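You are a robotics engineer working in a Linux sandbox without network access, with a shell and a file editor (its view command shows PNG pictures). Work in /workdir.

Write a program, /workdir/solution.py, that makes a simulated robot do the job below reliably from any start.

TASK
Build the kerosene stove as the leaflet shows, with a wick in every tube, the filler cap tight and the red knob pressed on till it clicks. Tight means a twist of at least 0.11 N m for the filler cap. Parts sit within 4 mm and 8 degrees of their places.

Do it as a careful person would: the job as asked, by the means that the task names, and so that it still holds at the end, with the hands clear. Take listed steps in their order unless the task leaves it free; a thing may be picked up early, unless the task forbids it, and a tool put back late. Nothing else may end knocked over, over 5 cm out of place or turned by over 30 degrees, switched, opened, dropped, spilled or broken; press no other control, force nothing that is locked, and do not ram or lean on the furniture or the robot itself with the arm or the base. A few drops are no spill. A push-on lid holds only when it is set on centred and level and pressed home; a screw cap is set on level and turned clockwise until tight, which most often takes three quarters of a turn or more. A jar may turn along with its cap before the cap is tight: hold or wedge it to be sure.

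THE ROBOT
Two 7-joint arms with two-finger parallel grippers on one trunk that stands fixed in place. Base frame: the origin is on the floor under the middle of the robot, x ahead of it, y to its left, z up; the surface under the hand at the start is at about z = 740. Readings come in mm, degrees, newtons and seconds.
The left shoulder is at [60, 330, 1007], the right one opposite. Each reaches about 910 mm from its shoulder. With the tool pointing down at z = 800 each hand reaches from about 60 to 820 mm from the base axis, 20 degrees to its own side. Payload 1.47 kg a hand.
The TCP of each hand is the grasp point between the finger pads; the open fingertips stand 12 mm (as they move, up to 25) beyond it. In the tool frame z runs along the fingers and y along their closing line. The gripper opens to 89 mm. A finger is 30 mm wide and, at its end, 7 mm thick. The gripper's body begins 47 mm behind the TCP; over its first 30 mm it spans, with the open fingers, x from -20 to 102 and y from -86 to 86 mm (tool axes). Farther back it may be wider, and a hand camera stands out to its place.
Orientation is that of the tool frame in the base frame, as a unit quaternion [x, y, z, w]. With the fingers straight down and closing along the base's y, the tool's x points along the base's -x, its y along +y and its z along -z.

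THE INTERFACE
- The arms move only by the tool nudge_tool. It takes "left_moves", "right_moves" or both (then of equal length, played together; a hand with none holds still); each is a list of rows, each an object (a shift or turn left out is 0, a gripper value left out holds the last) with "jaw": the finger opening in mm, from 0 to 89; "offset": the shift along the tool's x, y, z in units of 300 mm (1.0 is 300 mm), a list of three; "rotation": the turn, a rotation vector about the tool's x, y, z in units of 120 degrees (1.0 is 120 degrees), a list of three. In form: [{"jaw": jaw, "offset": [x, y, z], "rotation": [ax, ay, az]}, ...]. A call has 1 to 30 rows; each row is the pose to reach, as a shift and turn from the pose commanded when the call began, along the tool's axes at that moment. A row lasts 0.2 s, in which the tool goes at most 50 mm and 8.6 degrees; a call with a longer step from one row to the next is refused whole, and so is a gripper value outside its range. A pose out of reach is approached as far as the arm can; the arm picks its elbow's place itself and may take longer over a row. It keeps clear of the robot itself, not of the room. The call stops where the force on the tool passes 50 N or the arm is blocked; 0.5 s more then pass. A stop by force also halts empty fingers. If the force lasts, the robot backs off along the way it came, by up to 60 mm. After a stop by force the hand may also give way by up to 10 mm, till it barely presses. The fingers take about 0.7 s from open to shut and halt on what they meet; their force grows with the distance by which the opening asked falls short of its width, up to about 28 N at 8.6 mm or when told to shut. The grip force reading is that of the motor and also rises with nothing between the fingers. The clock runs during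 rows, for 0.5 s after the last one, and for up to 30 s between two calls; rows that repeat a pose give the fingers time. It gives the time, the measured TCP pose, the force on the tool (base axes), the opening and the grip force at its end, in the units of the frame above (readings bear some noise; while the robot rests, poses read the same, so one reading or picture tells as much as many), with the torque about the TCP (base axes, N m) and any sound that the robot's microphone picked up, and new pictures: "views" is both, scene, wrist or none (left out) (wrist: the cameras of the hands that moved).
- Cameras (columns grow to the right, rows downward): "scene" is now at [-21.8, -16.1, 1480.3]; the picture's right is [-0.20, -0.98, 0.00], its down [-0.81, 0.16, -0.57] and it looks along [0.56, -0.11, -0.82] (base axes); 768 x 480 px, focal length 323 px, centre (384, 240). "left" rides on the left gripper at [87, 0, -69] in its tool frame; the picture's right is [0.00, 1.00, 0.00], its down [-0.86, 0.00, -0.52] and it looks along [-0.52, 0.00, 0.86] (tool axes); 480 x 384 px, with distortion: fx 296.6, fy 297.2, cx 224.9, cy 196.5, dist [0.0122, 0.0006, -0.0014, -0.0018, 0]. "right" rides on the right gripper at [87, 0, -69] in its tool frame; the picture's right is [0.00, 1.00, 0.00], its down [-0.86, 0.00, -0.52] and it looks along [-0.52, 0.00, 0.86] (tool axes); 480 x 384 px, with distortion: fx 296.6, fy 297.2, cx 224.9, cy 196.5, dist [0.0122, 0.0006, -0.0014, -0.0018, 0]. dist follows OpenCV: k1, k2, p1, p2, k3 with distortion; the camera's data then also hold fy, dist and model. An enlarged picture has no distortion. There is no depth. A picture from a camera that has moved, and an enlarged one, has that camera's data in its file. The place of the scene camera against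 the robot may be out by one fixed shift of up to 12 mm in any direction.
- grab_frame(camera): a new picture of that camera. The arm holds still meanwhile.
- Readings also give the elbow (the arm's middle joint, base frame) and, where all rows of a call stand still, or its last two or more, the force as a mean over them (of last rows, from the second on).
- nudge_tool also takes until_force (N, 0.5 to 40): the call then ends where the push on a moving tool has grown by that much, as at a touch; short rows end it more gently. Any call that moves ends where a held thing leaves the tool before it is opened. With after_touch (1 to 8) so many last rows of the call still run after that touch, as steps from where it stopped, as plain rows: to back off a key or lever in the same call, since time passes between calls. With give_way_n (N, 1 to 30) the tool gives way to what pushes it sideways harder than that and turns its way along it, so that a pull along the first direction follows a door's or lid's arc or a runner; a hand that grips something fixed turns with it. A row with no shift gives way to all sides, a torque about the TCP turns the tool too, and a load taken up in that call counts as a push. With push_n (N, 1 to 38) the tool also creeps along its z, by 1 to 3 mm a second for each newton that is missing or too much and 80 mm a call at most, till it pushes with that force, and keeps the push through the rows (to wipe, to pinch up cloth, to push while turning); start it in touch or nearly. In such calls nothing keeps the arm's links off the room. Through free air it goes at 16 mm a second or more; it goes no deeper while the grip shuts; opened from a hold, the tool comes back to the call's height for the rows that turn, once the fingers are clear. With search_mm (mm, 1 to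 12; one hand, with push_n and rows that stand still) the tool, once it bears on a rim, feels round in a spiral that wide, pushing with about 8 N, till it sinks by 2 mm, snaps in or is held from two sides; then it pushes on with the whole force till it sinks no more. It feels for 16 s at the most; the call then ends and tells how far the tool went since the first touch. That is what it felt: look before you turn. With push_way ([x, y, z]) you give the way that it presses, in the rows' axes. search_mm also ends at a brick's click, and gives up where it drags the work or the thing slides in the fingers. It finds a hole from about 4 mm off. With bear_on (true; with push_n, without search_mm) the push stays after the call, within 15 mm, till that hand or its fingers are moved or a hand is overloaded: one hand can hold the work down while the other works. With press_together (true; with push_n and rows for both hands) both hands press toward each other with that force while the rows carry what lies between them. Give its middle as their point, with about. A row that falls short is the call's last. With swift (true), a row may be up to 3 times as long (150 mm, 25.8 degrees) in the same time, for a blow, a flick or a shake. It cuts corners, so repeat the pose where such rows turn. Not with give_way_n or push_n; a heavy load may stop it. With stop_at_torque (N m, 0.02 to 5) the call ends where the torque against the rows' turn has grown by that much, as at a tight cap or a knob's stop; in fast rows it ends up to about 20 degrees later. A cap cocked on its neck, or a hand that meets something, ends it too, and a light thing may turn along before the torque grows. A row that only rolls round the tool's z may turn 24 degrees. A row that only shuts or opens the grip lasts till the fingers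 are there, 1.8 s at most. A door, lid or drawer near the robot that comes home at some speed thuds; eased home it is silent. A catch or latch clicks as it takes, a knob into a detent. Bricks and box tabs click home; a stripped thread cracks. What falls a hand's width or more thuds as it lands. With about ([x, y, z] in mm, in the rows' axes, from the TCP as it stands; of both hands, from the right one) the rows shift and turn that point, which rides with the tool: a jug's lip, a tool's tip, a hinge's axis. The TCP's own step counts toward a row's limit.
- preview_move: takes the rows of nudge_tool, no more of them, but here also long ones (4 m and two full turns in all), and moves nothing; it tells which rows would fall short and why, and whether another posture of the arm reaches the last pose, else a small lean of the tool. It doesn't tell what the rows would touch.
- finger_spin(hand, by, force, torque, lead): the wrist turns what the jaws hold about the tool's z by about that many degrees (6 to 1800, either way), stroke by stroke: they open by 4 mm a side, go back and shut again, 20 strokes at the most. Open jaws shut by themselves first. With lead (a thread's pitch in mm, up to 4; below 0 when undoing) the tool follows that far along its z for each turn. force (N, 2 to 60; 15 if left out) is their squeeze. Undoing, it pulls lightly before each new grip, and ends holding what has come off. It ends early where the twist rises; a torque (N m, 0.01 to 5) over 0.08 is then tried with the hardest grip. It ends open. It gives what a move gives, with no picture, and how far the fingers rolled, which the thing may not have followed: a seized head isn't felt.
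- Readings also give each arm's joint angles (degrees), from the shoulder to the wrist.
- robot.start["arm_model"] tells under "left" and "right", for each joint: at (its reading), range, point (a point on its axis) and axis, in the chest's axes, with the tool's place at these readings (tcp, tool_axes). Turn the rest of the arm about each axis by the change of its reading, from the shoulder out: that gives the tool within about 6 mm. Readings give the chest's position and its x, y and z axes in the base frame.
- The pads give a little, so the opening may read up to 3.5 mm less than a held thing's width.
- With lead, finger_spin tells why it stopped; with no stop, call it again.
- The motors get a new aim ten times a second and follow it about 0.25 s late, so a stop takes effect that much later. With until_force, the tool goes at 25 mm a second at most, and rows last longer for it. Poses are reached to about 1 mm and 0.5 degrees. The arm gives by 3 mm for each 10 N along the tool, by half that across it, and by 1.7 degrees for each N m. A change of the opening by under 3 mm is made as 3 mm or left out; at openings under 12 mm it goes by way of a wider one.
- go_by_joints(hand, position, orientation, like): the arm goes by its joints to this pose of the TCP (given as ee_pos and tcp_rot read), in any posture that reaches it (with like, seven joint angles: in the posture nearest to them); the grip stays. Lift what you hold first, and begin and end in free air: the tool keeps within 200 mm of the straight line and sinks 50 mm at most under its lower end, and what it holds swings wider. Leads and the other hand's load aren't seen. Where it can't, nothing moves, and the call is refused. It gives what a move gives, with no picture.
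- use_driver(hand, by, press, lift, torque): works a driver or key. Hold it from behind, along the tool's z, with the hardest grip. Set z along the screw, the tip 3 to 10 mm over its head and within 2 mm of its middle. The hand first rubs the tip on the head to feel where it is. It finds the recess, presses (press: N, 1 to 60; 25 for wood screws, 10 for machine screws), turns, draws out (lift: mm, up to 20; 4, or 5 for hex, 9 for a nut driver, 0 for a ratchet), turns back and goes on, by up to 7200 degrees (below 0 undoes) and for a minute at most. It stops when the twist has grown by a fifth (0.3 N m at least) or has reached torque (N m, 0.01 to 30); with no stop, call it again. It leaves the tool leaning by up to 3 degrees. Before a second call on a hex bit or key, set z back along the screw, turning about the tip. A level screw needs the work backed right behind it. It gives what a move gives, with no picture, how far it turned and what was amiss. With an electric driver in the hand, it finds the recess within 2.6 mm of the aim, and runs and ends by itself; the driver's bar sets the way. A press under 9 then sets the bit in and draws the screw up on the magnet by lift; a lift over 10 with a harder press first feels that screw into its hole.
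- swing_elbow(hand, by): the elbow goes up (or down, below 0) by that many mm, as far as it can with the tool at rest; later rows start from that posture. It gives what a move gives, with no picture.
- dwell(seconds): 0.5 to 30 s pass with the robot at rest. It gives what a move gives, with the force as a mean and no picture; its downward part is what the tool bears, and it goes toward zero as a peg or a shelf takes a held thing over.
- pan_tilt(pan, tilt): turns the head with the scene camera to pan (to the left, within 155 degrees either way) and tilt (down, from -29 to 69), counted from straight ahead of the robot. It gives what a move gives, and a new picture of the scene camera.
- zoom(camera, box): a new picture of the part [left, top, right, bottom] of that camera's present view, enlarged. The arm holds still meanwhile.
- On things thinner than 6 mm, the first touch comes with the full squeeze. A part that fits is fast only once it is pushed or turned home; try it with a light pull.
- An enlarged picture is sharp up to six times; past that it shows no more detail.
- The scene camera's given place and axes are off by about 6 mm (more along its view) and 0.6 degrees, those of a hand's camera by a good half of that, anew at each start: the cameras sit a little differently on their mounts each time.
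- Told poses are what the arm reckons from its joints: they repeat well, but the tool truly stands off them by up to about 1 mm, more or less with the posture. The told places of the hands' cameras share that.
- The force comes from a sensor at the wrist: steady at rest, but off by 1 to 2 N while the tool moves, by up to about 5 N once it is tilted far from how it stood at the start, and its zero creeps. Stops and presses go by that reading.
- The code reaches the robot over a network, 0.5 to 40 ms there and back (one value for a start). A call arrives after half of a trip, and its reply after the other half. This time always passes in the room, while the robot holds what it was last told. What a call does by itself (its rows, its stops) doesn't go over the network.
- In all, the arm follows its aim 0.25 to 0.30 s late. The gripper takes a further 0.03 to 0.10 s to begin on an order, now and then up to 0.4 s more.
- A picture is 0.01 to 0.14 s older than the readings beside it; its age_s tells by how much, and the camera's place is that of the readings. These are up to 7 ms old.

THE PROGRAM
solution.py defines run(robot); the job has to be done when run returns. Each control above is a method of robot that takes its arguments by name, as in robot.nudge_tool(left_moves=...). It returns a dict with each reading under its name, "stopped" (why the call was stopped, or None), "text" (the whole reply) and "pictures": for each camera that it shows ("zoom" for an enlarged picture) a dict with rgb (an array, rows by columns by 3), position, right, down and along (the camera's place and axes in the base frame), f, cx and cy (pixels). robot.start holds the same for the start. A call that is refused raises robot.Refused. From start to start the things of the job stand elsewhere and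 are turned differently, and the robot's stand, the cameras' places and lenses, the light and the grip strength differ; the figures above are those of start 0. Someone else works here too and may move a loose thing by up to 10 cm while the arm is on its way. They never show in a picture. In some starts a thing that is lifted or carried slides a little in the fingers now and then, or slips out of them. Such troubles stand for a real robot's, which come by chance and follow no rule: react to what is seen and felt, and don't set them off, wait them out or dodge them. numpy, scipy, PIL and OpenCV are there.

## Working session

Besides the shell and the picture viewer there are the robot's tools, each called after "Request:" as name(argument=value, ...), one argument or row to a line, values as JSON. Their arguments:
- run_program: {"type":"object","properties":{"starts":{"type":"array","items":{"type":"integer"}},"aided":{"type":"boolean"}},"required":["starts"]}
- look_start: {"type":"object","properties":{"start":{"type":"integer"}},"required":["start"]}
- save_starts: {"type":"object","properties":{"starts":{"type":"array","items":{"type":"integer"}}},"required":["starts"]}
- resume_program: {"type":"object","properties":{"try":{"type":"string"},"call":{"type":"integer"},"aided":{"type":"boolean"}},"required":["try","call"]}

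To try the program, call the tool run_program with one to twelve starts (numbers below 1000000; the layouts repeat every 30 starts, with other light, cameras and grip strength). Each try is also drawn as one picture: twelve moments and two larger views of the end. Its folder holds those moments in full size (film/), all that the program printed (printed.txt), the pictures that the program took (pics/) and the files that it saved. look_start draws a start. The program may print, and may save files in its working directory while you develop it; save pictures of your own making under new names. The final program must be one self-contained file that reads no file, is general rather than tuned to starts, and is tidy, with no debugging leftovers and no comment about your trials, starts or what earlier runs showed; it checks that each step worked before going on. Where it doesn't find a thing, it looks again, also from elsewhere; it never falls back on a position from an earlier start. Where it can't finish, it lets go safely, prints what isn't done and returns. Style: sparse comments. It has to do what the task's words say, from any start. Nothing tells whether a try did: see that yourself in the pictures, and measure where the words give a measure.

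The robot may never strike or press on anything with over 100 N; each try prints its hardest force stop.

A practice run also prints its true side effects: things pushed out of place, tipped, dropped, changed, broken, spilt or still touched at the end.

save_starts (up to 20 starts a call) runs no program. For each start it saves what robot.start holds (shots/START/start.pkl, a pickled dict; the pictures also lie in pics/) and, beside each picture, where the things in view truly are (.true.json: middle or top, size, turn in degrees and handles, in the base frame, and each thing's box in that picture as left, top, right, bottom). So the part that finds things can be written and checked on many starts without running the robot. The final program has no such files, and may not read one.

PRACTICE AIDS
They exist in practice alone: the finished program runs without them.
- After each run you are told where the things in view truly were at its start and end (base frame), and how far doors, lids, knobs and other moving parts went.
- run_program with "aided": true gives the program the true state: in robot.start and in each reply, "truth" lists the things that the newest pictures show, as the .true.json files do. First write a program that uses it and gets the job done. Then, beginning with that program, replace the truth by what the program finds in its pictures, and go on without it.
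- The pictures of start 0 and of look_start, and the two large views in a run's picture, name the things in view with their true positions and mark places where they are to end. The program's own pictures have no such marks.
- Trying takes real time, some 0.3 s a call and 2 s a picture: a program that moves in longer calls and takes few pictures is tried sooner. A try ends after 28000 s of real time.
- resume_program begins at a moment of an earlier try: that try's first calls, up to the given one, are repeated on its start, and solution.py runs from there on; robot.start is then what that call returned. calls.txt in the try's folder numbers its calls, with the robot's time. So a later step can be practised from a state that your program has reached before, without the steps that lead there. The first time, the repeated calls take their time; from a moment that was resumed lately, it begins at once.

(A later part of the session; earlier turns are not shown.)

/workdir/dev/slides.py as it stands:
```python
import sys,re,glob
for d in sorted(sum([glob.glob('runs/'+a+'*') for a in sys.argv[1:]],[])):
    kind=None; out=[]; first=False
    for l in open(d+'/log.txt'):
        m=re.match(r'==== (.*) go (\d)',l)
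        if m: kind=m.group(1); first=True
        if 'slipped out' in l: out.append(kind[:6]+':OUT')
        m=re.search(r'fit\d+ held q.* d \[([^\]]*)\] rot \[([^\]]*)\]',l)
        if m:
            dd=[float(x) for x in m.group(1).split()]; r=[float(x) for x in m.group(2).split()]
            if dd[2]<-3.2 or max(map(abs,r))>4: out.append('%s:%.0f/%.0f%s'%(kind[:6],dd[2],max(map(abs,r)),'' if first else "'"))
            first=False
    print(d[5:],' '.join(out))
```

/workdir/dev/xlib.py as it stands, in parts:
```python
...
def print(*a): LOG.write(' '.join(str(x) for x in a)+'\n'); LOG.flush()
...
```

View /workdir/runs/029_start189/film.png

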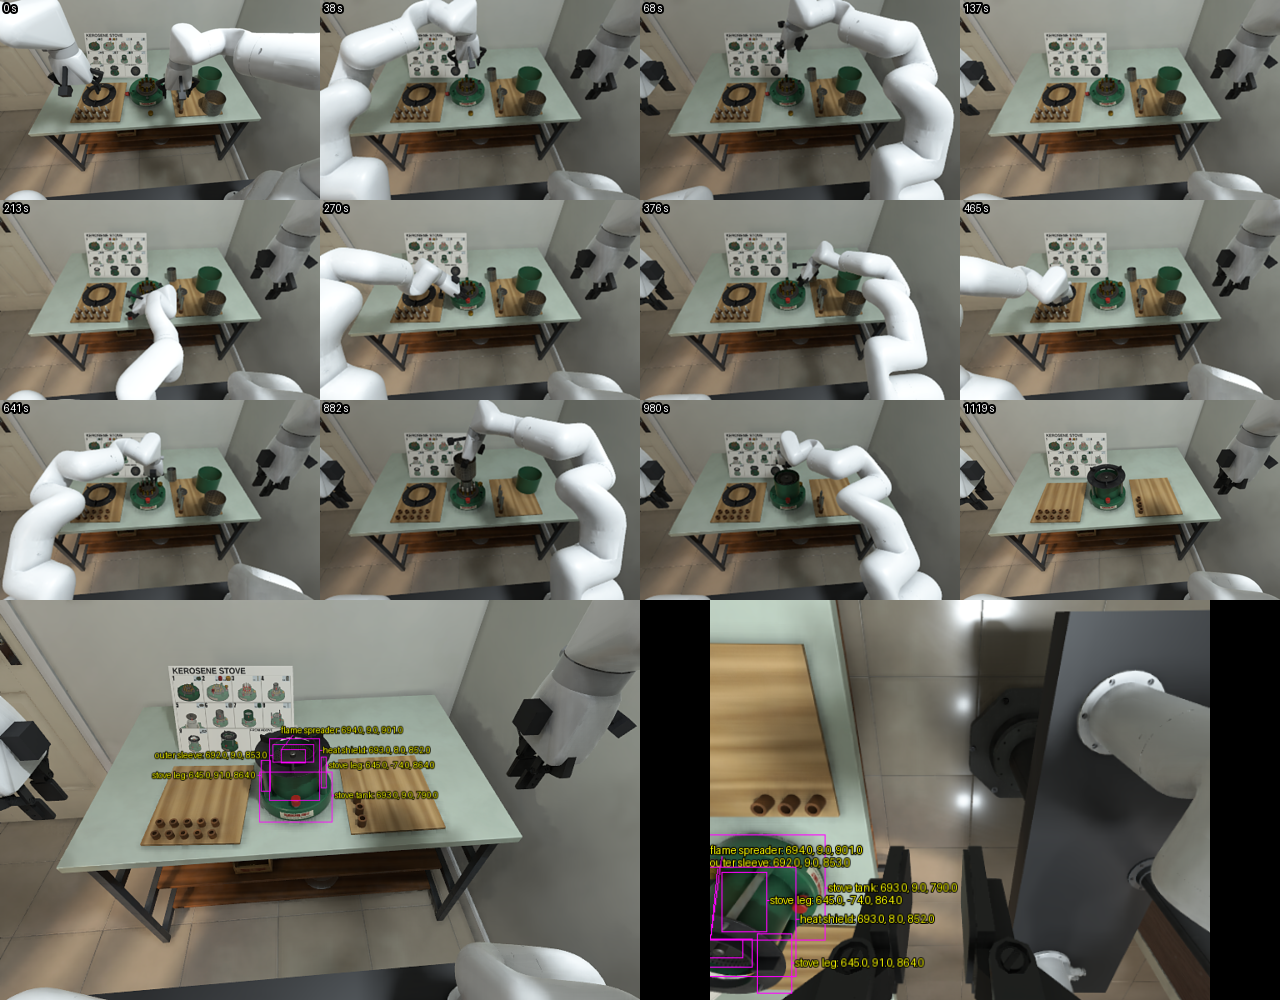

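Request:
run_program(
  starts=[156,157,158,160,161,162,163,164,165,166,167,168],
)

```text
start 156: the program ran to its end; ended at 1349 s after 630 calls; force stops 0; side effects: none; picture: runs/030_start156/film.png
truly, at the start (base frame, mm): stove tank middle [473.0, -38.0, 790.0], turned 83.0 degrees; wick middle [295.0, 355.0, 776.0], turned -90.0 degrees; wick middle [295.0, 315.0, 776.0], turned -90.0 degrees; wick middle [295.0, 275.0, 776.0], turned -90.0 degrees; wick middle [295.0, 235.0, 776.0], turned -90.0 degrees; wick middle [295.0, 195.0, 776.0], turned -90.0 degrees; wick middle [337.0, 355.0, 776.0], turned -90.0 degrees; wick middle [337.0, 315.0, 776.0], turned -90.0 degrees; wick middle [337.0, 275.0, 776.0], turned -90.0 degrees; wick middle [337.0, 235.0, 776.0], turned -90.0 degrees; wick middle [337.0, 195.0, 776.0], turned -90.0 degrees; inner sleeve middle [670.0, -224.0, 782.0], turned -69.0 degrees; outer sleeve middle [305.0, -404.0, 799.0], turned 28.0 degrees; heat shield middle [544.0, -420.0, 806.0], turned 148.0 degrees; flame spreader middle [463.0, -240.0, 762.0], turned -90.0 degrees; stove leg middle [300.0, -230.0, 818.0], turned -90.0 degrees
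truly, at the end (base frame, mm): stove tank middle [473.0, -37.0, 790.0], turned 82.0 degrees; wick middle [493.0, 3.0, 838.0], turned -108.0 degrees; wick middle [434.0, -58.0, 838.0], turned -142.0 degrees; wick middle [455.0, -77.0, 838.0], turned -132.0 degrees; wick middle [481.0, -80.0, 838.0], turned -123.0 degrees; wick middle [505.0, -67.0, 838.0], turned -117.0 degrees; wick middle [517.0, -42.0, 838.0], turned -102.0 degrees; inner sleeve middle [474.0, -37.0, 853.0], turned -42.0 degrees; outer sleeve middle [473.0, -36.0, 853.0], turned 103.0 degrees; heat shield middle [474.0, -37.0, 852.0], turned -172.0 degrees; flame spreader middle [474.0, -37.0, 901.0], turned -68.0 degrees; stove leg middle [379.0, -24.0, 864.0], turned -68.0 degrees; stove leg middle [509.0, -125.0, 864.0], turned -97.0 degrees; stove leg middle [531.0, 38.0, 864.0], turned -68.0 degrees; pot ring middle [473.0, -36.0, 933.0], turned -158.0 degrees; filler cap middle [437.0, 50.0, 810.0], turned -76.0 degrees
The stove is built.

start 157: the program ran to its end; ended at 1458 s after 721 calls; force stops 0; side effects: none; picture: runs/030_start157/film.png
truly, at the start (base frame, mm): stove tank middle [499.0, 51.0, 790.0], turned 7.0 degrees; wick middle [281.0, 459.0, 776.0], turned -90.0 degrees; wick middle [281.0, 419.0, 776.0], turned -90.0 degrees; wick middle [281.0, 379.0, 776.0], turned -90.0 degrees; wick middle [281.0, 339.0, 776.0], turned -90.0 degrees; wick middle [281.0, 299.0, 776.0], turned -90.0 degrees; wick middle [323.0, 459.0, 776.0], turned -90.0 degrees; wick middle [323.0, 419.0, 776.0], turned -90.0 degrees; wick middle [323.0, 379.0, 776.0], turned -90.0 degrees; wick middle [323.0, 339.0, 776.0], turned -90.0 degrees; wick middle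 [323.0, 299.0, 776.0], turned -90.0 degrees; inner sleeve middle [560.0, -140.0, 791.0], turned -90.0 degrees; outer sleeve middle [301.0, -226.0, 799.0], turned 111.0 degrees; heat shield middle [537.0, -300.0, 806.0], turned -54.0 degrees; flame spreader middle [463.0, -140.0, 762.0], turned -90.0 degrees; stove leg middle [300.0, -130.0, 818.0], turned -90.0 degrees
truly, at the end (base frame, mm): stove tank middle [499.0, 52.0, 790.0], turned 7.0 degrees; wick middle [520.0, 91.0, 838.0], turned -123.0 degrees; wick middle [530.0, 19.0, 838.0], turned -58.0 degrees; wick middle [459.0, 33.0, 838.0], turned -153.0 degrees; wick middle [478.0, 13.0, 838.0], turned -136.0 degrees; wick middle [504.0, 8.0, 838.0], turned -133.0 degrees; wick middle [540.0, 70.0, 838.0], turned -123.0 degrees; wick middle [542.0, 43.0, 838.0], turned -113.0 degrees; inner sleeve middle [500.0, 51.0, 853.0], turned -69.0 degrees; outer sleeve middle [500.0, 52.0, 853.0], turned 130.0 degrees; heat shield middle [498.0, 52.0, 852.0], turned -37.0 degrees; flame spreader middle [501.0, 51.0, 901.0], turned -73.0 degrees; stove leg middle [423.0, -5.0, 864.0], turned -89.0 degrees; stove leg middle [488.0, 146.0, 864.0], turned -73.0 degrees; stove leg middle [587.0, 14.0, 864.0], turned -93.0 degrees; pot ring middle [499.0, 51.0, 933.0], turned 126.0 degrees
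Trying again: the pot ring slipped out of the fingers.
Trying again: the pot ring slipped out of the fingers.
The stove is built.

start 158: the program ran to its end; ended at 1527 s after 753 calls; force stops 0; side effects: none; picture: runs/030_start158/film.png
truly, at the start (base frame, mm): stove tank middle [516.0, 54.0, 790.0], turned 178.0 degrees; wick middle [328.0, 432.0, 776.0], turned -87.0 degrees; wick middle [331.0, 392.0, 776.0], turned -87.0 degrees; wick middle [333.0, 352.0, 776.0], turned -87.0 degrees; wick middle [335.0, 312.0, 776.0], turned -87.0 degrees; wick middle [337.0, 272.0, 776.0], turned -87.0 degrees; wick middle [370.0, 435.0, 776.0], turned -87.0 degrees; wick middle [373.0, 395.0, 776.0], turned -87.0 degrees; wick middle [375.0, 355.0, 776.0], turned -87.0 degrees; wick middle [377.0, 315.0, 776.0], turned -87.0 degrees; wick middle [379.0, 275.0, 776.0], turned -87.0 degrees; inner sleeve middle [667.0, -133.0, 789.0], turned -111.0 degrees; outer sleeve middle [359.0, -364.0, 797.0], turned 177.0 degrees; heat shield middle [668.0, -312.0, 804.0], turned 74.0 degrees; flame spreader middle [517.0, -142.0, 762.0], turned -88.0 degrees; stove leg middle [353.0, -137.0, 818.0], turned -88.0 degrees
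truly, at the end (base frame, mm): stove tank middle [515.0, 54.0, 790.0], turned 178.0 degrees; wick middle [472.0, 42.0, 838.0], turned -140.0 degrees; wick middle [487.0, 19.0, 838.0], turned -139.0 degrees; wick middle [512.0, 10.0, 838.0], turned -130.0 degrees; wick middle [539.0, 17.0, 838.0], turned -124.0 degrees; wick middle [556.0, 38.0, 838.0], turned -105.0 degrees; wick middle [474.0, 69.0, 838.0], turned -100.0 degrees; wick middle [491.0, 90.0, 838.0], turned -130.0 degrees; wick middle [517.0, 98.0, 838.0], turned -125.0 degrees; wick middle [543.0, 88.0, 838.0], turned -109.0 degrees; wick middle [557.0, 65.0, 838.0], turned -104.0 degrees; inner sleeve middle [516.0, 54.0, 853.0], turned -89.0 degrees; outer sleeve middle [514.0, 54.0, 853.0], turned -123.0 degrees; heat shield middle [515.0, 54.0, 852.0], turned 110.0 degrees; flame spreader middle [516.0, 53.0, 901.0], turned -64.0 degrees; stove leg middle [435.0, 105.0, 864.0], turned -71.0 degrees
Trying again: the flame spreader is not where it was.
The stove is built.

start 160: the program ran to its end; ended at 1386 s after 619 calls; force stops 0; side effects: none; picture: runs/030_start160/film.png
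truly, at the start (base frame, mm): stove tank middle [436.0, -30.0, 790.0], turned -5.0 degrees; wick middle [312.0, 347.0, 776.0], turned -86.0 degrees; wick middle [315.0, 307.0, 776.0], turned -86.0 degrees; wick middle [318.0, 267.0, 776.0], turned -86.0 degrees; wick middle [321.0, 227.0, 776.0], turned -86.0 degrees; wick middle [323.0, 187.0, 776.0], turned -86.0 degrees; wick middle [354.0, 350.0, 776.0], turned -86.0 degrees; wick middle [357.0, 310.0, 776.0], turned -86.0 degrees; wick middle [360.0, 270.0, 776.0], turned -86.0 degrees; wick middle [362.0, 230.0, 776.0], turned -86.0 degrees; wick middle [365.0, 190.0, 776.0], turned -86.0 degrees; inner sleeve middle [690.0, -131.0, 782.0], turned 10.0 degrees; outer sleeve middle [308.0, -347.0, 799.0], turned -54.0 degrees; heat shield middle [532.0, -486.0, 805.0], turned -61.0 degrees; flame spreader middle [463.0, -240.0, 762.0], turned -90.0 degrees; stove leg middle [300.0, -230.0, 818.0], turned -90.0 degrees
truly, at the end (base frame, mm): stove tank middle [437.0, -30.0, 790.0], turned -5.0 degrees; wick middle [394.0, -40.0, 838.0], turned -132.0 degrees; wick middle [407.0, -64.0, 838.0], turned -131.0 degrees; wick middle [433.0, -75.0, 838.0], turned -121.0 degrees; wick middle [460.0, -68.0, 838.0], turned -112.0 degrees; wick middle [478.0, -47.0, 838.0], turned -99.0 degrees; wick middle [397.0, -14.0, 838.0], turned -136.0 degrees; wick middle [414.0, 7.0, 838.0], turned -153.0 degrees; wick middle [441.0, 13.0, 838.0], turned -116.0 degrees; wick middle [465.0, 3.0, 838.0], turned -101.0 degrees; wick middle [480.0, -20.0, 838.0], turned -101.0 degrees; inner sleeve middle [438.0, -30.0, 853.0], turned 30.0 degrees; outer sleeve middle [436.0, -31.0, 853.0], turned 48.0 degrees; heat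 shield middle [437.0, -30.0, 852.0], turned -10.0 degrees; flame spreader middle [438.0, -30.0, 901.0], turned -69.0 degrees; stove leg middle [351.0, -71.0, 864.0], turned -64.0 degrees
The stove is built.

start 161: the simulator could not run this start; take another

start 162: the program ran to its end; ended at 1450 s after 697 calls; force stops 0; side effects: none; picture: runs/030_start162/film.png
truly, at the start (base frame, mm): stove tank middle [615.0, 10.0, 790.0], turned -90.0 degrees; wick middle [463.0, 399.0, 776.0], turned -87.0 degrees; wick middle [465.0, 359.0, 776.0], turned -87.0 degrees; wick middle [466.0, 319.0, 776.0], turned -87.0 degrees; wick middle [468.0, 279.0, 776.0], turned -87.0 degrees; wick middle [470.0, 239.0, 776.0], turned -87.0 degrees; wick middle [505.0, 401.0, 776.0], turned -87.0 degrees; wick middle [507.0, 361.0, 776.0], turned -87.0 degrees; wick middle [508.0, 321.0, 776.0], turned -87.0 degrees; wick middle [510.0, 281.0, 776.0], turned -87.0 degrees; wick middle [512.0, 241.0, 776.0], turned -87.0 degrees; inner sleeve middle [739.0, -183.0, 791.0], turned -17.0 degrees; outer sleeve middle [428.0, -278.0, 799.0], turned 105.0 degrees; heat shield middle [767.0, -341.0, 804.0], turned 61.0 degrees; flame spreader middle [604.0, -193.0, 762.0], turned -89.0 degrees; stove leg middle [441.0, -186.0, 818.0], turned -89.0 degrees
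truly, at the end (base frame, mm): stove tank middle [615.0, 10.0, 790.0], turned -90.0 degrees; wick middle [571.0, 9.0, 838.0], turned -127.0 degrees; wick middle [579.0, -16.0, 838.0], turned -127.0 degrees; wick middle [601.0, 51.0, 838.0], turned -113.0 degrees; wick middle [628.0, 52.0, 838.0], turned -107.0 degrees; wick middle [651.0, -16.0, 838.0], turned -107.0 degrees; wick middle [579.0, 35.0, 838.0], turned -127.0 degrees; wick middle [601.0, -32.0, 838.0], turned -128.0 degrees; wick middle [628.0, -32.0, 838.0], turned -118.0 degrees; wick middle [651.0, 35.0, 838.0], turned -108.0 degrees; wick middle [659.0, 10.0, 838.0], turned -93.0 degrees; inner sleeve middle [616.0, 10.0, 853.0], turned 3.0 degrees; outer sleeve middle [616.0, 11.0, 853.0], turned 125.0 degrees; heat shield middle [615.0, 11.0, 852.0], turned 101.0 degrees; flame spreader middle [617.0, 10.0, 901.0], turned -70.0 degrees; stove leg middle [568.0, 92.0, 864.0], turned -76.0 degrees
Trying again: the pot ring slipped out of the fingers.
The stove is built.

start 163: the program ran to its end; ended at 1312 s after 622 calls; force stops 0; side effects: none; picture: runs/030_start163/film.png
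truly, at the start (base frame, mm): stove tank middle [520.0, 13.0, 790.0], turned -82.0 degrees; wick middle [345.0, 405.0, 776.0], turned -90.0 degrees; wick middle [345.0, 365.0, 776.0], turned -90.0 degrees; wick middle [345.0, 325.0, 776.0], turned -90.0 degrees; wick middle [345.0, 285.0, 776.0], turned -90.0 degrees; wick middle [345.0, 245.0, 776.0], turned -90.0 degrees; wick middle [387.0, 405.0, 776.0], turned -90.0 degrees; wick middle [387.0, 365.0, 776.0], turned -90.0 degrees; wick middle [387.0, 325.0, 776.0], turned -90.0 degrees; wick middle [387.0, 285.0, 776.0], turned -90.0 degrees; wick middle [387.0, 245.0, 776.0], turned -90.0 degrees; inner sleeve middle [371.0, -415.0, 791.0], turned 61.0 degrees; outer sleeve middle [349.0, -277.0, 799.0], turned 159.0 degrees; heat shield middle [616.0, -411.0, 804.0], turned 45.0 degrees; flame spreader middle [513.0, -190.0, 762.0], turned -90.0 degrees; stove leg middle [350.0, -180.0, 818.0], turned -90.0 degrees
truly, at the end (base frame, mm): stove tank middle [521.0, 12.0, 790.0], turned -82.0 degrees; wick middle [477.0, 6.0, 838.0], turned -142.0 degrees; wick middle [490.0, -19.0, 838.0], turned -136.0 degrees; wick middle [514.0, -31.0, 838.0], turned -121.0 degrees; wick middle [541.0, -27.0, 838.0], turned -117.0 degrees; wick middle [560.0, -9.0, 838.0], turned -102.0 degrees; wick middle [482.0, 33.0, 838.0], turned -132.0 degrees; wick middle [502.0, 52.0, 838.0], turned -127.0 degrees; wick middle [529.0, 56.0, 838.0], turned -122.0 degrees; wick middle [553.0, 42.0, 838.0], turned -112.0 degrees; wick middle [564.0, 18.0, 838.0], turned -131.0 degrees; inner sleeve middle [522.0, 13.0, 853.0], turned 114.0 degrees; outer sleeve middle [521.0, 11.0, 853.0], turned 179.0 degrees; heat shield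 middle [520.0, 12.0, 852.0], turned 95.0 degrees; flame spreader middle [522.0, 12.0, 901.0], turned -72.0 degrees; stove leg middle [463.0, 87.0, 864.0], turned -72.0 degrees
The stove is built.

start 164: the program ran to its end; ended at 1450 s after 675 calls; force stops 0; side effects: none; picture: runs/030_start164/film.png
truly, at the start (base frame, mm): stove tank middle [419.0, 50.0, 790.0], turned -94.0 degrees; wick middle [231.0, 436.0, 776.0], turned -87.0 degrees; wick middle [234.0, 396.0, 776.0], turned -87.0 degrees; wick middle [236.0, 356.0, 776.0], turned -87.0 degrees; wick middle [238.0, 317.0, 776.0], turned -87.0 degrees; wick middle [240.0, 277.0, 776.0], turned -87.0 degrees; wick middle [273.0, 439.0, 776.0], turned -87.0 degrees; wick middle [275.0, 399.0, 776.0], turned -87.0 degrees; wick middle [278.0, 359.0, 776.0], turned -87.0 degrees; wick middle [280.0, 319.0, 776.0], turned -87.0 degrees; wick middle [282.0, 279.0, 776.0], turned -87.0 degrees; inner sleeve middle [636.0, -127.0, 782.0], turned -42.0 degrees; outer sleeve middle [251.0, -318.0, 799.0], turned 163.0 degrees; heat shield middle [523.0, -287.0, 806.0], turned 177.0 degrees; flame spreader middle [413.0, -140.0, 762.0], turned -90.0 degrees; stove leg middle [250.0, -130.0, 818.0], turned -90.0 degrees
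truly, at the end (base frame, mm): stove tank middle [420.0, 50.0, 790.0], turned -94.0 degrees; wick middle [436.0, 91.0, 838.0], turned -115.0 degrees; wick middle [430.0, 7.0, 838.0], turned 160.0 degrees; inner sleeve middle [420.0, 50.0, 853.0], turned -16.0 degrees; outer sleeve middle [420.0, 50.0, 853.0], turned -64.0 degrees; heat shield middle [420.0, 49.0, 852.0], turned -143.0 degrees; flame spreader middle [420.0, 49.0, 901.0], turned -66.0 degrees; stove leg middle [367.0, -29.0, 864.0], turned -75.0 degrees; stove leg middle [378.0, 135.0, 864.0], turned -74.0 degrees; stove leg middle [515.0, 43.0, 864.0], turned -84.0 degrees; pot ring middle [421.0, 49.0, 933.0], turned -94.0 degrees; wick knob middle [326.0, 56.0, 817.0], turned -2.0 degrees; wick board middle [377.0, 345.0, 753.0], turned -87.0 degrees; burner board middle [385.0, -235.0, 759.0], turned -90.0 degrees
Trying again: the flame spreader is not where it was.
The stove is built.

start 165: the simulator could not run this start; take another

start 166: the simulator could not run this start; take another

start 167: the program ran to its end; ended at 1405 s after 671 calls; force stops 0; side effects: none; picture: runs/030_start167/film.png
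truly, at the start (base frame, mm): stove tank middle [570.0, 58.0, 790.0], turned -180.0 degrees; wick middle [378.0, 430.0, 776.0], turned -87.0 degrees; wick middle [380.0, 391.0, 776.0], turned -87.0 degrees; wick middle [382.0, 351.0, 776.0], turned -87.0 degrees; wick middle [385.0, 311.0, 776.0], turned -87.0 degrees; wick middle [387.0, 271.0, 776.0], turned -87.0 degrees; wick middle [419.0, 433.0, 776.0], turned -87.0 degrees; wick middle [422.0, 393.0, 776.0], turned -87.0 degrees; wick middle [424.0, 353.0, 776.0], turned -87.0 degrees; wick middle [427.0, 313.0, 776.0], turned -87.0 degrees; wick middle [429.0, 273.0, 776.0], turned -87.0 degrees; inner sleeve middle [739.0, -132.0, 788.0], turned 126.0 degrees; outer sleeve middle [420.0, -301.0, 799.0], turned 41.0 degrees; heat shield middle [688.0, -297.0, 806.0], turned -82.0 degrees; flame spreader middle [578.0, -142.0, 762.0], turned -84.0 degrees; stove leg middle [415.0, -149.0, 818.0], turned -84.0 degrees
truly, at the end (base frame, mm): stove tank middle [570.0, 58.0, 790.0], turned -180.0 degrees; wick middle [527.0, 71.0, 838.0], turned -141.0 degrees; wick middle [544.0, 93.0, 838.0], turned -122.0 degrees; wick middle [570.0, 102.0, 838.0], turned -116.0 degrees; wick middle [596.0, 93.0, 838.0], turned -107.0 degrees; wick middle [612.0, 71.0, 838.0], turned -101.0 degrees; wick middle [528.0, 43.0, 838.0], turned -136.0 degrees; wick middle [545.0, 22.0, 838.0], turned -124.0 degrees; wick middle [570.0, 13.0, 838.0], turned -121.0 degrees; wick middle [597.0, 22.0, 838.0], turned -110.0 degrees; wick middle [612.0, 44.0, 838.0], turned -108.0 degrees; inner sleeve middle [570.0, 59.0, 853.0], turned 147.0 degrees; outer sleeve middle [570.0, 58.0, 853.0], turned 82.0 degrees; heat shield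 middle [569.0, 58.0, 852.0], turned -52.0 degrees; flame spreader middle [570.0, 59.0, 901.0], turned -69.0 degrees; stove leg middle [488.0, 105.0, 864.0], turned -64.0 degrees
The stove is built.

start 168: the program ran to its end; ended at 1476 s after 706 calls; force stops 0; side effects: none; picture: runs/030_start168/film.png
truly, at the start (base frame, mm): stove tank middle [458.0, 74.0, 790.0], turned -92.0 degrees; wick middle [242.0, 462.0, 776.0], turned -92.0 degrees; wick middle [241.0, 422.0, 776.0], turned -92.0 degrees; wick middle [240.0, 382.0, 776.0], turned -92.0 degrees; wick middle [239.0, 342.0, 776.0], turned -92.0 degrees; wick middle [237.0, 302.0, 776.0], turned -92.0 degrees; wick middle [284.0, 460.0, 776.0], turned -92.0 degrees; wick middle [283.0, 420.0, 776.0], turned -92.0 degrees; wick middle [282.0, 380.0, 776.0], turned -92.0 degrees; wick middle [281.0, 340.0, 776.0], turned -92.0 degrees; wick middle [279.0, 300.0, 776.0], turned -92.0 degrees; inner sleeve middle [512.0, -109.0, 791.0], turned 22.0 degrees; outer sleeve middle [241.0, -241.0, 799.0], turned 5.0 degrees; heat shield middle [429.0, -344.0, 806.0], turned 131.0 degrees; flame spreader middle [416.0, -180.0, 762.0], turned 14.0 degrees; stove leg middle [250.0, -130.0, 818.0], turned -90.0 degrees
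truly, at the end (base frame, mm): stove tank middle [459.0, 74.0, 790.0], turned -91.0 degrees; wick middle [474.0, 116.0, 838.0], turned -123.0 degrees; wick middle [494.0, 47.0, 838.0], turned -148.0 degrees; wick middle [472.0, 32.0, 838.0], turned -113.0 degrees; inner sleeve middle [459.0, 74.0, 853.0], turned 40.0 degrees; outer sleeve middle [459.0, 74.0, 853.0], turned 140.0 degrees; heat shield middle [458.0, 75.0, 852.0], turned 176.0 degrees; flame spreader middle [460.0, 75.0, 901.0], turned 38.0 degrees; stove leg middle [410.0, -7.0, 864.0], turned -71.0 degrees; stove leg middle [413.0, 157.0, 864.0], turned -71.0 degrees; stove leg middle [554.0, 72.0, 864.0], turned -92.0 degrees; pot ring middle [460.0, 74.0, 933.0], turned 149.0 degrees; filler cap middle [504.0, -8.0, 810.0], turned -34.0 degrees; wick knob middle [365.0, 76.0, 817.0], turned -99.0 degrees; wick board middle [379.0, 358.0, 753.0], turned -92.0 degrees; burner board middle [385.0, -235.0, 759.0], turned -90.0 degrees
Trying again: the wick is not where it was.
Trying again: the flame spreader is not where it was.
The stove is built.
```

```bash
cd /workdir && ls runs | tail -14; for s in 161 165 166; do ls runs/030_start$s 2>/dev/null | head; done; python3 dev/slides.py 030; df -h /workdir | tail -1; free -m; du -sh runs
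```

```text
029_start174
029_start189
030_start156
030_start157
030_start158
030_start160
030_start161
030_start162
030_start163
030_start164
030_start165
030_start166
030_start167
030_start168
dump.pkl
log.txt
pics
printed.txt
solution.py
dump.pkl
log.txt
pics
printed.txt
solution.py
dump.pkl
log.txt
pics
printed.txt
solution.py
030_start156 pot ri:-4/2
030_start157 outer :-6/0' heat s:-7/2 leg:-10/1 pot ri:OUT pot ri:OUT
030_start158 pot ri:-5/2
030_start160 pot ri:-5/2
030_start161 
030_start162 pot ri:OUT
030_start163 pot ri:-5/2
030_start164 
030_start165 
030_start166 
030_start167 
030_start168 
/dev/vda        252G  9.4G   72G  12% /
               total        used        free      shared  buff/cache   available
Mem:            3987         467        3198          13         575        3519
Swap:              0           0           0
7.9G	runs
```

```bash
cd /workdir && for s in 161 165 166; do echo == $s; ls -la runs/030_start$s; tail -5 runs/030_start$s/log.txt | cut -c1-220; cat runs/030_start$s/printed.txt | tail -5; done; grep '====' runs/030_start156/log.txt | tail -3;  grep '====' runs/029_start154/log.txt | tail -3; cat src/05_dev.py
```

```text
== 161
total 392
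drwxr-xr-x   4 agent agent   4096 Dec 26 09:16 .
drwxr-xr-x 125 agent agent   4096 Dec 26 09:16 ..
drwxr-xr-x   2 agent agent   4096 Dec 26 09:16 .link
-rw-r--r--   1 agent agent 256324 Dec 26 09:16 dump.pkl
-rw-r--r--   1 agent agent   5286 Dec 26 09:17 log.txt
drwxr-xr-x   2 agent agent   4096 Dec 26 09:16 pics
-rw-r--r--   1 agent agent      0 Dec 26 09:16 printed.txt
-rw-r--r--   1 agent agent 116850 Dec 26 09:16 solution.py
inner sleeve [(0.55, 0.76)]
   inner sleeve [875.58  23.75 782.78] lean 1.0 axis [0.02 0.   1.  ]
flame spreader [(0.85, 0.64)]
   flame spreader [ 612.58 -132.79  760.68] lean 1.1 axis [-0.02 -0.    1.  ]
leg [(0.72, 0.7), (0.71, 0.47), (0.68, 0.53), (0.5, 0.37), (0.49, 0.01), (0.49, -0.03), (0.48, -0.02)]
== 165
total 372
drwxr-xr-x   4 agent agent   4096 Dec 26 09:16 .
drwxr-xr-x 125 agent agent   4096 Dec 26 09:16 ..
drwxr-xr-x   2 agent agent   4096 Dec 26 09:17 .link
-rw-r--r--   1 agent agent 236284 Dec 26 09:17 dump.pkl
-rw-r--r--   1 agent agent   4683 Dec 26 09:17 log.txt
drwxr-xr-x   2 agent agent   4096 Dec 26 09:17 pics
-rw-r--r--   1 agent agent      0 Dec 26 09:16 printed.txt
-rw-r--r--   1 agent agent 116850 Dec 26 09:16 solution.py
noted bench mem ['VmHWM:\t  308652 kB\n']
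heat shield [(0.54, 0.84)]
   heat shield [ 506.39 -365.29  802.16] lean 5.3 axis [ 0.04 -0.08  1.  ]
pot ring [(0.84, 0.8)]
   pot ring [437.39 363.38 761.59] lean 0.3 axis [-0. -0.  1.]
== 166
total 384
drwxr-xr-x   4 agent agent   4096 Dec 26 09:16 .
drwxr-xr-x 125 agent agent   4096 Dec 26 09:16 ..
drwxr-xr-x   2 agent agent   4096 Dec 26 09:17 .link
-rw-r--r--   1 agent agent 249364 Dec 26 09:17 dump.pkl
-rw-r--r--   1 agent agent   4971 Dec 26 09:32 log.txt
drwxr-xr-x   2 agent agent   4096 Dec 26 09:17 pics
-rw-r--r--   1 agent agent      0 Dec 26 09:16 printed.txt
-rw-r--r--   1 agent agent 116850 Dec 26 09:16 solution.py
   outer sleeve [ 458.55 -448.37  797.81] lean 0.3 axis [-0.  0.  1.]
inner sleeve [(0.52, 0.71)]
   inner sleeve [ 710.48 -290.41  789.46] lean 0.0 axis [-0.  0.  1.]
flame spreader [(0.82, 0.62)]
   flame spreader [ 614.29 -290.91  758.82] lean 0.2 axis [-0.  0.  1.]
==== leg go 0 t 1132 cpu 198
==== leg go 0 t 1181 cpu 203
==== pot ring go 0 t 1252 cpu 209
==== leg go 0 t 854 cpu 114
==== leg go 0 t 891 cpu 119
==== pot ring go 0 t 929 cpu 125
import os  #DEV
VIEWS = [0]  #DEV
def note_view(view, picture):  #DEV
    VIEWS[0] += 1; view.number = VIEWS[0]  #DEV
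    dump('view', (view.number, view.camera.name, view.hands, view.links))  #DEV
def dump(tag, data):  #DEV
    if LOG:  #DEV
        with open('dump.pkl', 'ab') as f: pickle.dump((tag, data), f)  #DEV
def note_bench(bench, views, tag='bench'):  #DEV
    dump(tag, dict(views=[v.number for v in views], cameras={n: (c.error, c.white) for n, c in bench.cameras.items()}, tank=bench.tank.pose, boards=bench.boards,  #DEV
                   **{g: [(t.kind.name, t.pose, t.seat) if isinstance(t, Part) else ('leaflet' if t.shape is LEAFLET_BULK else 'holder', t.pose, None) for t in getattr(bench, g)] for g in ('loose', 'fitted', 'fixtures')}))  #DEV
def name_of(shape): return next((n for n, s in globals().items() if s is shape and n.isupper()), None)  #DEV
FITS = [0]  #DEV
def note_fit(tag, fit, before):  #DEV
    FITS[0] += 1; q = fit.quality(); ims = []  #DEV
    d = fit.pose @ inverse(before)  #DEV
    each = [(o.view.camera.name[0], int(o.count), round(float(o.support(np.zeros((1, 6)), 1.5)[0] / (o.count + 5)), 2)) for o in fit.outlines()]  #DEV
    log(f'  fit{FITS[0]} {tag} q {q:.2f}', each, 'at', fit.pose[:3, 3], 'd', fit.pose[:3, 3] - before[:3, 3], 'rot', turn_of(d).round(1), 'lean %.1f' % lean(fit.pose), 'sd', fit.spread[:5])  #DEV
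    if tag != 'tank': dump('fit', dict(n=FITS[0], tag=tag, shape=name_of(fit.shape), start=fit.start, before=before, pose=fit.pose, axes=fit.axes, doubt=fit.doubt, q=q, views=[(v.number, v.pose, v.play) for v in fit.views], others=[(name_of(o.shape), o.pose) for o in fit.others]))  #DEV
    if tag == 'tank' and q > 0.55: return  #DEV
    for o in fit.outlines(5.0):  #DEV
        im = ((o.view.rgb / 255) ** 0.75 * 255).astype(np.uint8)[..., ::-1].copy()  #DEV
        for p in o.pixels: cv2.circle(im, tuple(np.round(p).astype(int).tolist()), 1, (255, 0, 255), -1)  #DEV
        ims.append(cv2.resize(im, None, fx=384 / im.shape[0], fy=384 / im.shape[0], interpolation=cv2.INTER_AREA))  #DEV
    if ims: cv2.imwrite(f'fit{FITS[0]:03d}_{tag}.jpg', np.hstack(ims), [cv2.IMWRITE_JPEG_QUALITY, 80])  #DEV
```

```bash
cd /workdir && (dmesg 2>/dev/null | grep -i -E 'oom|kill' | tail -5); grep -h VmHWM runs/030_start*/log.txt | awk '{print $(NF-1)}' | sort -n | tail -5; python3 - <<'E'
import resource
def m(t): print(t, resource.getrusage(resource.RUSAGE_SELF).ru_maxrss/1024)
m('0')
import numpy; m('np')
import cv2; m('cv2')
import scipy.ndimage, scipy.spatial, scipy.optimize; m('scipy')
import solution; m('sol')
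E
cat src/00_head.py | head -30
```

```text
388232
389488
404356
407444
420172
0 10.4453125
np 27.44921875
cv2 42.70703125
scipy 89.94921875
sol 104.89453125
"""Assembles the kerosene stove in the leaflet's order. Units: mm, degrees, N, N m."""
import contextlib
import functools
import itertools
from dataclasses import dataclass, replace

import cv2
import numpy as np
from scipy.spatial import ConvexHull, cKDTree
from scipy.spatial.transform import Rotation
import pickle, time  #DEV
LOG = open('log.txt', 'w') if 'OFFLINE' not in globals() else None  #DEV
np.set_printoptions(precision=2, suppress=True, linewidth=200)  #DEV
def log(*a): print(*a, file=LOG, flush=True)  #DEV

TABLE = 740.0
BOARD, SHELF = TABLE + 9.0, TABLE + 55.0
UP = np.array([0.0, 0.0, 1.0])


class Trouble(Exception):
    """A step did not work."""


class Hopeless(Exception):
    """Another go would not help."""


# ---------------------------------------------------------------- poses (4 x 4)
```

```bash
cd /workdir && cat src/20_vision.py
```

```text
# ---------------------------------------------------------------- pictures

def told_pose(picture):
    pose = shift(*picture['position'])
    axes = np.column_stack([picture['right'], picture['down'], picture['along']])
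    pose[:3, :3] = Rotation.from_matrix(axes).as_matrix()
    return pose


def grain_of(image, sigma):
    """Edge direction as a doubled angle, near length 1 close to a clear edge."""
    gx, gy = (cv2.Sobel(image, cv2.CV_32F, *way, scale=sigma / 8) for way in ((1, 0), (0, 1)))
    xx, yy, xy = (gx * gx).sum(2), (gy * gy).sum(2), (gx * gy).sum(2)
    floor = 0.012 ** 2 + 2 * np.median((xx + yy)[::4, ::4])
    return np.dstack([xx - yy, 2 * xy]) / (xx + yy + floor)[..., None]


class Camera:
    def __init__(self, name, picture, arm=None):
        self.name, self.arm = name, arm
        self.mount = inverse(arm.pose) @ told_pose(picture) if arm else told_pose(picture)
        self.size = np.array(picture['rgb'].shape[1::-1])
        self.f, self.centre = picture['f'], np.array([picture['cx'], picture['cy']])
        self.doubt = np.array([2.5, 2.5, 5, 0.3, 0.3, 0.3] if arm else [9, 9, 14, 0.6, 0.6, 0.6])
        self.error = np.eye(4)
        self.white = None

    def box(self, point, radius):
        """The part of the picture around a point; None if the point is out of sight."""
        local = carry(inverse(self.arm.pose @ self.mount if self.arm else self.mount), point)
        middle = local[:2] / max(local[2], 1) * self.f + self.centre
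        if (middle < 0).any() or (middle > self.size).any():
            return None
        half = self.size / 2 * np.clip(2 * self.f * radius / local[2] / self.size[1], 1 / 6, 1)
        middle = np.clip(middle, half, self.size - half)
        return [int(round(edge)) for edge in np.r_[middle - half, middle + half]]


class View:
    """An undistorted picture, its camera and where the hands and the arms' links stood.
    Before is an earlier view from the same place."""

    def __init__(self, picture, camera, hands, links):
        self.camera, self.hands, self.links = camera, hands, links
        self.rgb = picture['rgb']
        self.size = np.array(self.rgb.shape[1::-1])
        self.f, self.centre = picture['f'], np.array([picture['cx'], picture['cy']]) - 0.5
        self.told = told_pose(picture)
        self.play = 0.002
        self.traits = {}
        self.before = None

    @property
    def pose(self):
        return self.told @ self.camera.error

    @property
    def eye(self):
        return self.pose[:3, 3]

    def project(self, points):
        local = carry(inverse(self.pose), points)
        return local[..., :2] / np.maximum(local[..., 2:], 1) * self.f + self.centre

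    def covers(self, pixels, margin=3):
        return ((pixels > margin) & (pixels < self.size - 1 - margin)).all(-1)

    def scale(self, point):
        """Pixels per mm."""
        return self.f / max(carry(inverse(self.pose), point)[2], 30)

    def edges_of(self, things):
        """A tree in which to look up the edge points of these things."""
        rows = [np.zeros((0, 4))]
        for thing in things:
            key = thing.shape, (inverse(self.pose) @ thing.pose).tobytes()
            if key not in self.traits:
                self.traits[key] = Outline(self, thing.shape, thing.pose, thing.pose, (), 2.0, 0).traits
            rows += [self.traits[key]] * bool(thing.shape.tubes)
        return cKDTree(np.vstack(rows))

    def unexplained(self, things, scale):
        """255 where neither the robot nor an edge of these things shows."""
        mask = self.free.copy()
        for pixel in self.edges_of(things).data[:, :2].round().astype(int).tolist():
            cv2.circle(mask, pixel, round(1.5 + 1.5 * scale), 0, -1)
        return mask

    def robot_hides(self, points):
        eye = self.eye
        rays, links = (points - eye) / norm(points - eye)[:, None], self.links - eye
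        along = np.maximum(rays @ links.T, 0)
        hidden = (norm(links) ** 2 - along ** 2 < LINK_RADIUS ** 2).any(1)
        return hidden | np.any([hand_hides(pose, width, points, eye) for pose, width in self.hands], 0)

    @functools.lru_cache(maxsize=6)
    def closed(self, holes):
        """The picture without dark dots of up to so many pixels."""
        return cv2.morphologyEx(self.rgb, cv2.MORPH_CLOSE, cv2.getStructuringElement(cv2.MORPH_ELLIPSE, (holes, holes)))

    @functools.lru_cache(maxsize=10)
    def blurred(self, sigma, holes=1):
        return cv2.GaussianBlur(np.sqrt(self.closed(holes).astype(np.float32) / 255), (0, 0), sigma)

    @functools.lru_cache(maxsize=40)
    def grain(self, sigma, holes):
        return grain_of(self.blurred(sigma, holes), sigma)

    def tones(self):
        """Redness, yellowness and lightness, in logarithms."""
        logs = 2 * np.log(self.blurred(1.0) + 0.03)
        return np.dstack([logs[..., 0] - logs[..., 1], logs[..., 1] - logs[..., 2], logs.max(2)]).astype(np.float16)

    def free(self):
        """255 where the robot is not in the way."""
        pixels = np.stack(np.meshgrid(*(np.arange(4, n, 8) for n in self.size)), -1)
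        rays = np.dstack([(pixels - self.centre) / self.f, np.ones(pixels.shape[:2])])
        free = ~self.robot_hides(carry(self.pose, 900 * rays.reshape(-1, 3))).reshape(pixels.shape[:2])
        return cv2.resize(cv2.erode(np.uint8(free) * 255, None), self.rgb.shape[1::-1])

    def changed(self):
        """1 near what is new in the picture, apart from soft shadows."""
        old, new, patch = self.before.blurred(1.0), self.blurred(1.0), np.ones((5, 5))
        new = new - cv2.GaussianBlur(np.clip(new - old, -0.06, 0.06), (0, 0), 15)
        change = np.maximum(new - cv2.dilate(old, patch), cv2.erode(old, patch) - new).max(2)
        return cv2.dilate(np.clip(change * 60 - 0.7, 0, 1), patch)

    @functools.lru_cache(maxsize=100)
    def painted(self, paint):
        """How well each free pixel matches a paint, and how free it is."""
        low, high = np.float32(paint).T + np.float32(self.camera.white)
        inside = np.minimum(self.tones - low, high - self.tones) / np.float32([0.1, 0.14, 0.3])
        return np.dstack([np.uint8(np.clip(inside + 0.5, 0, 1).prod(2) * self.free), self.free])


def sample(image, pixels):
    """Values of a map at a (rows, columns, 2) array of pixels; 0 outside it."""
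    pixels = np.asarray(pixels, np.float32)
    return np.concatenate([cv2.remap(image, pixels[i:i + 30000], None, cv2.INTER_LINEAR)
                           for i in range(0, len(pixels), 30000)])


def agreement(grain, pixels, tangents):
    """From -1 to 1: how well the picture's edges run along the tangents."""
    tx, ty = tangents[..., 0], tangents[..., 1]
    found = sample(grain, pixels)
    return (found[..., 0] * (ty * ty - tx * tx) - found[..., 1] * 2 * tx * ty) / (tx * tx + ty * ty + 1e-12)


class Outline:
    """A shape's visible edge points in a view and how they follow small motions about given axes."""

    def __init__(self, view, shape, pose, axes, others, spacing, slip):
        self.view, eye = view, view.eye
        self.scale = view.scale(axes[:3, 3])
        points, tangents = shape.edges(carry(inverse(pose), eye), spacing / self.scale)
        points, tangents = carry(pose, points), tangents @ pose[:3, :3].T
        self.holes = int(shape.holes * view.scale(points[points[:, 2].argmax()])) | 1 if len(points) else 1
        across = norm(np.cross(tangents, points - eye)) / norm(points - eye)
        shown = np.diff(np.floor(np.cumsum(np.minimum(1, 2 * across))), prepend=0) > 0
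        shown &= view.covers(view.project(points))
        shown[shown] = ~view.robot_hides(points[shown])
        for other in others:
            shown[shown] = ~other.hides(points[shown], eye)
        self.points, self.count = points[shown], shown.sum()
        self.pixels = view.project(self.points) + slip * self.scale
        self.tangents = view.project(self.points + 0.1 * tangents[shown]) - view.project(self.points)
        self.normals = self.tangents[:, ::-1] * [1, -1] / (norm(self.tangents)[:, None] + 1e-12)
        self.flow = self.flow_about(axes)

    def flow_about(self, axes):
        ways, arm = axes[:3, :3].T, self.points - axes[:3, 3]
        moves = [way + 0 * arm for way in ways] + [np.cross(np.radians(way), arm) for way in ways]
        pixels = self.view.project(self.points)
        return np.stack([self.view.project(self.points + 0.01 * move) - pixels for move in moves], 2) * 100

    @property
    def traits(self):
        """Place and direction of each point, as coordinates in which to compare outlines."""
        x, y = self.normals.T
        return np.c_[self.pixels, 4 * (x * x - y * y), 8 * x * y]

    def support(self, changes, tolerance):
        return self.agreements(changes, tolerance).sum(1)

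    def agreements(self, changes=np.zeros((1, 6)), tolerance=1.5):
        pixels = self.pixels + np.einsum('nij,mj->mni', self.flow, changes, optimize=True)
        sigma = 2 ** (max(0, round(2 * np.log2(max(tolerance, 0.1) / 1.5))) / 2)
        return agreement(self.view.grain(sigma, self.holes), pixels, self.tangents.astype(np.float32))

    def offsets(self, width):
        """Distance along each normal to the likeliest edge, and a weight for it."""
        steps = np.arange(-width - 1, width + 1.1, 0.5)
        line = self.pixels[:, None] + steps[:, None] * self.normals[:, None]
        along = 1.3 * self.normals[:, None, ::-1] * [1, -1]
        profile = sum(sample(self.view.blurred(0.8, self.holes), line + k * along) for k in (-1, 0, 1)) / 3
        slope, steps = norm(profile[:, 2:] - profile[:, :-2]), steps[2:-2]
        before, here, after = slope[:, :-2], slope[:, 1:-1], slope[:, 2:]
        peaks = here * (here >= before) * (here >= after)
        best = (np.sqrt(peaks) * np.exp(-(steps / width) ** 2)).argmax(1)
        a, b, c, peak = (rows[np.arange(self.count), best] for rows in (before, here, after, peaks))
        offset = steps[best] + 0.5 * np.clip(0.5 * (a - c) / (a - 2 * b + c - 1e-9), -1, 1)
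        return offset, (peak > 0.01) * peak / (peak + 0.03)


class Fit:
    """Finds a shape's pose in views. Motions count along and about the axes; doubt is their spread."""

    def __init__(self, shape, pose, axes, doubt, views, others=()):
        self.shape, self.start, self.axes, self.views, self.others = shape, pose, axes, views, others
        self.doubt = np.maximum(np.array(doubt, float), 1e-3)
        self.change = np.zeros(6)
        self.spread = self.doubt
        self.slips = {view: np.zeros(2) for view in views}
        self.seen = 0

    @property
    def pose(self):
        return self.axes @ motion(self.change) @ inverse(self.axes) @ self.start

    def outlines(self, spacing=4.0):
        axes = self.axes @ shift(*self.change[:3])
        outlines = [Outline(view, self.shape, self.pose, axes, self.others, spacing, self.slips[view])
                    for view in self.views]
        return [outline for outline in outlines if outline.count >= 6]

    def search(self, rounds=6, tries=500):
        """Narrows a cloud of guesses down on the best supported pose."""
        dice = np.random.default_rng(0)
        cover = np.diag(self.doubt ** 2)
        for _ in range(rounds):
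            outlines = self.outlines(6.0)
            if not outlines:
                break
            changes = dice.multivariate_normal(np.zeros(6), cover, tries, method='eigh') * (np.arange(tries) > 0)[:, None]
            score = 0
            for outline in outlines:
                across = np.einsum('ni,nij->nj', outline.normals, outline.flow)
                stray = np.sqrt(np.mean((across @ cover * across).sum(1)))
                score = score + outline.support(changes, min(0.6 * stray, 12)) / np.sqrt(outline.count)
            score = score / sum(np.sqrt(outline.count) for outline in outlines)
            score -= 0.004 * (((self.change + changes) / self.doubt) ** 2).sum(1)
            best = changes[np.argsort(-score)[:tries // 25]]
            self.change = self.change + best[:5].mean(0)
            cover = 0.8 * np.cov(best.T) + 0.2 * cover
        return self

    def align(self):
        """Lets each view slip to where it fits best; refining then shares out what they differ by."""
        for view in self.views:
            axes = shift(*self.axes[:3, 3] - view.eye) @ view.pose
            single = Fit(self.shape, self.pose, axes, [1.5, 1.5, 0, 0, 0, 0], [view], self.others)
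            self.slips[view] = single.search(4, 200).change[:2]
        return self

    def refine(self, widths=(3, 2, 1.5, 1.5), calibrate=False):
        """Least squares on the nearest edges, with the cameras' mounting errors if asked."""
        cameras = list({view.camera.name: view.camera for view in self.views}.values()) if calibrate else []
        shared = 6 + 6 * len(cameras)
        for width in widths:
            outlines = self.outlines()
            rows, offsets, weights = [], [], []
            for i, outline in enumerate(outlines):
                row = np.zeros((outline.count, shared + 2 * len(outlines)))
                row[:, :6] = np.einsum('ni,nij->nj', outline.normals, outline.flow)
                if calibrate:
                    k = 6 + 6 * cameras.index(outline.view.camera)
                    row[:, k:k + 6] = -np.einsum('ni,nij->nj', outline.normals, outline.flow_about(outline.view.pose))
                row[:, shared + 2 * i:shared + 2 * i + 2] = outline.normals * outline.scale
                offset, weight = outline.offsets(width)
                rows.append(row), offsets.append(offset), weights.append(weight)
            if not outlines:
                break
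            rows, offsets, weights = np.vstack(rows), np.concatenate(offsets), np.concatenate(weights)
            so_far = np.concatenate([self.change] + [np.r_[c.error[:3, 3], turn_of(c.error)] for c in cameras]
                                    + [self.slips[outline.view] for outline in outlines])
            play = [[o.view.play * (100 + norm(o.view.eye - self.axes[:3, 3]))] * 2 for o in outlines]
            prior = np.concatenate([self.doubt] + [c.doubt for c in cameras] + play) ** -2
            step = np.zeros(len(prior))
            for _ in range(5):
                robust = weights / (1 + ((offsets - rows @ step) / (width / 3)) ** 2)
                normal = rows.T * robust @ rows + np.diag(prior)
                step = np.linalg.solve(normal, rows.T @ (robust * offsets) - prior * so_far)
            self.change = self.change + step[:6]
            self.spread = np.sqrt(np.diag(np.linalg.inv(normal))[:6])
            for outline, slip in zip(outlines, step[shared:].reshape(-1, 2)):
                self.slips[outline.view] += slip
            for i, camera in enumerate(cameras):
                camera.error = camera.error @ motion(step[6 + 6 * i:12 + 6 * i])
        return self

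    def evidence(self, spacing=4.0):
        """For each view the edge points that no other thing accounts for, and the support for them."""
        for outline in self.outlines(spacing):
            own = outline.view.edges_of(self.others).query(outline.traits, distance_upper_bound=3)[0] > 3
            yield outline.view, outline.pixels[own], outline.agreements()[0, own]

    def quality(self, spacing=4.0):
        """Near 0 for a wrong pose, toward 1 for a right one."""
        support = np.concatenate([[]] + [support for *_, support in self.evidence(spacing)])
        self.seen = len(support)
        return float(support.sum() / (self.seen + 10))

    def weaker_side(self):
        """The quality on the worse side of the axis; low for a rod that is fitted to some single edge."""
        total = seen = 0
        for view, pixels, support in self.evidence():
            foot, top = view.project(carry(self.pose, np.outer([0, 50], UP)))
            left = (pixels - foot) @ ((top - foot)[::-1] * [1, -1]) > 0
            total += len(support) * min((support[side].sum() + 1) / (side.sum() + 3) for side in (left, ~left))
            seen += len(support)
        return float(total / (seen + 1))


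def balance(camera, views, middle):
    """Takes the colour of the table's top, the least red of the light ones, as the white from which paints count."""
    x, y = np.meshgrid(np.arange(-170, 171, 10.0), np.arange(-550, 551, 10.0))
    points = np.stack([x + middle[0], y + middle[1], 0 * x + TABLE], -1)
    tones = []
    for view in views:
        if view.camera is camera:
            pixels = view.project(points)
            tones.append(sample(np.float32(view.tones), pixels)[view.covers(pixels)])
    tones = np.vstack(tones)
    tones = tones[(np.abs(tones[:, 0] + 0.1) < 0.3) & (np.abs(tones[:, 1] - 0.1) < 0.4)]
    tones = tones[tones[:, 2] > np.percentile(tones[:, 2], 35)]
    camera.white = np.percentile(tones, 12, 0)
    for _ in range(4):
        camera.white = np.median(tones[np.abs(tones[:, 0] - camera.white[0]) < 0.05], 0)
```

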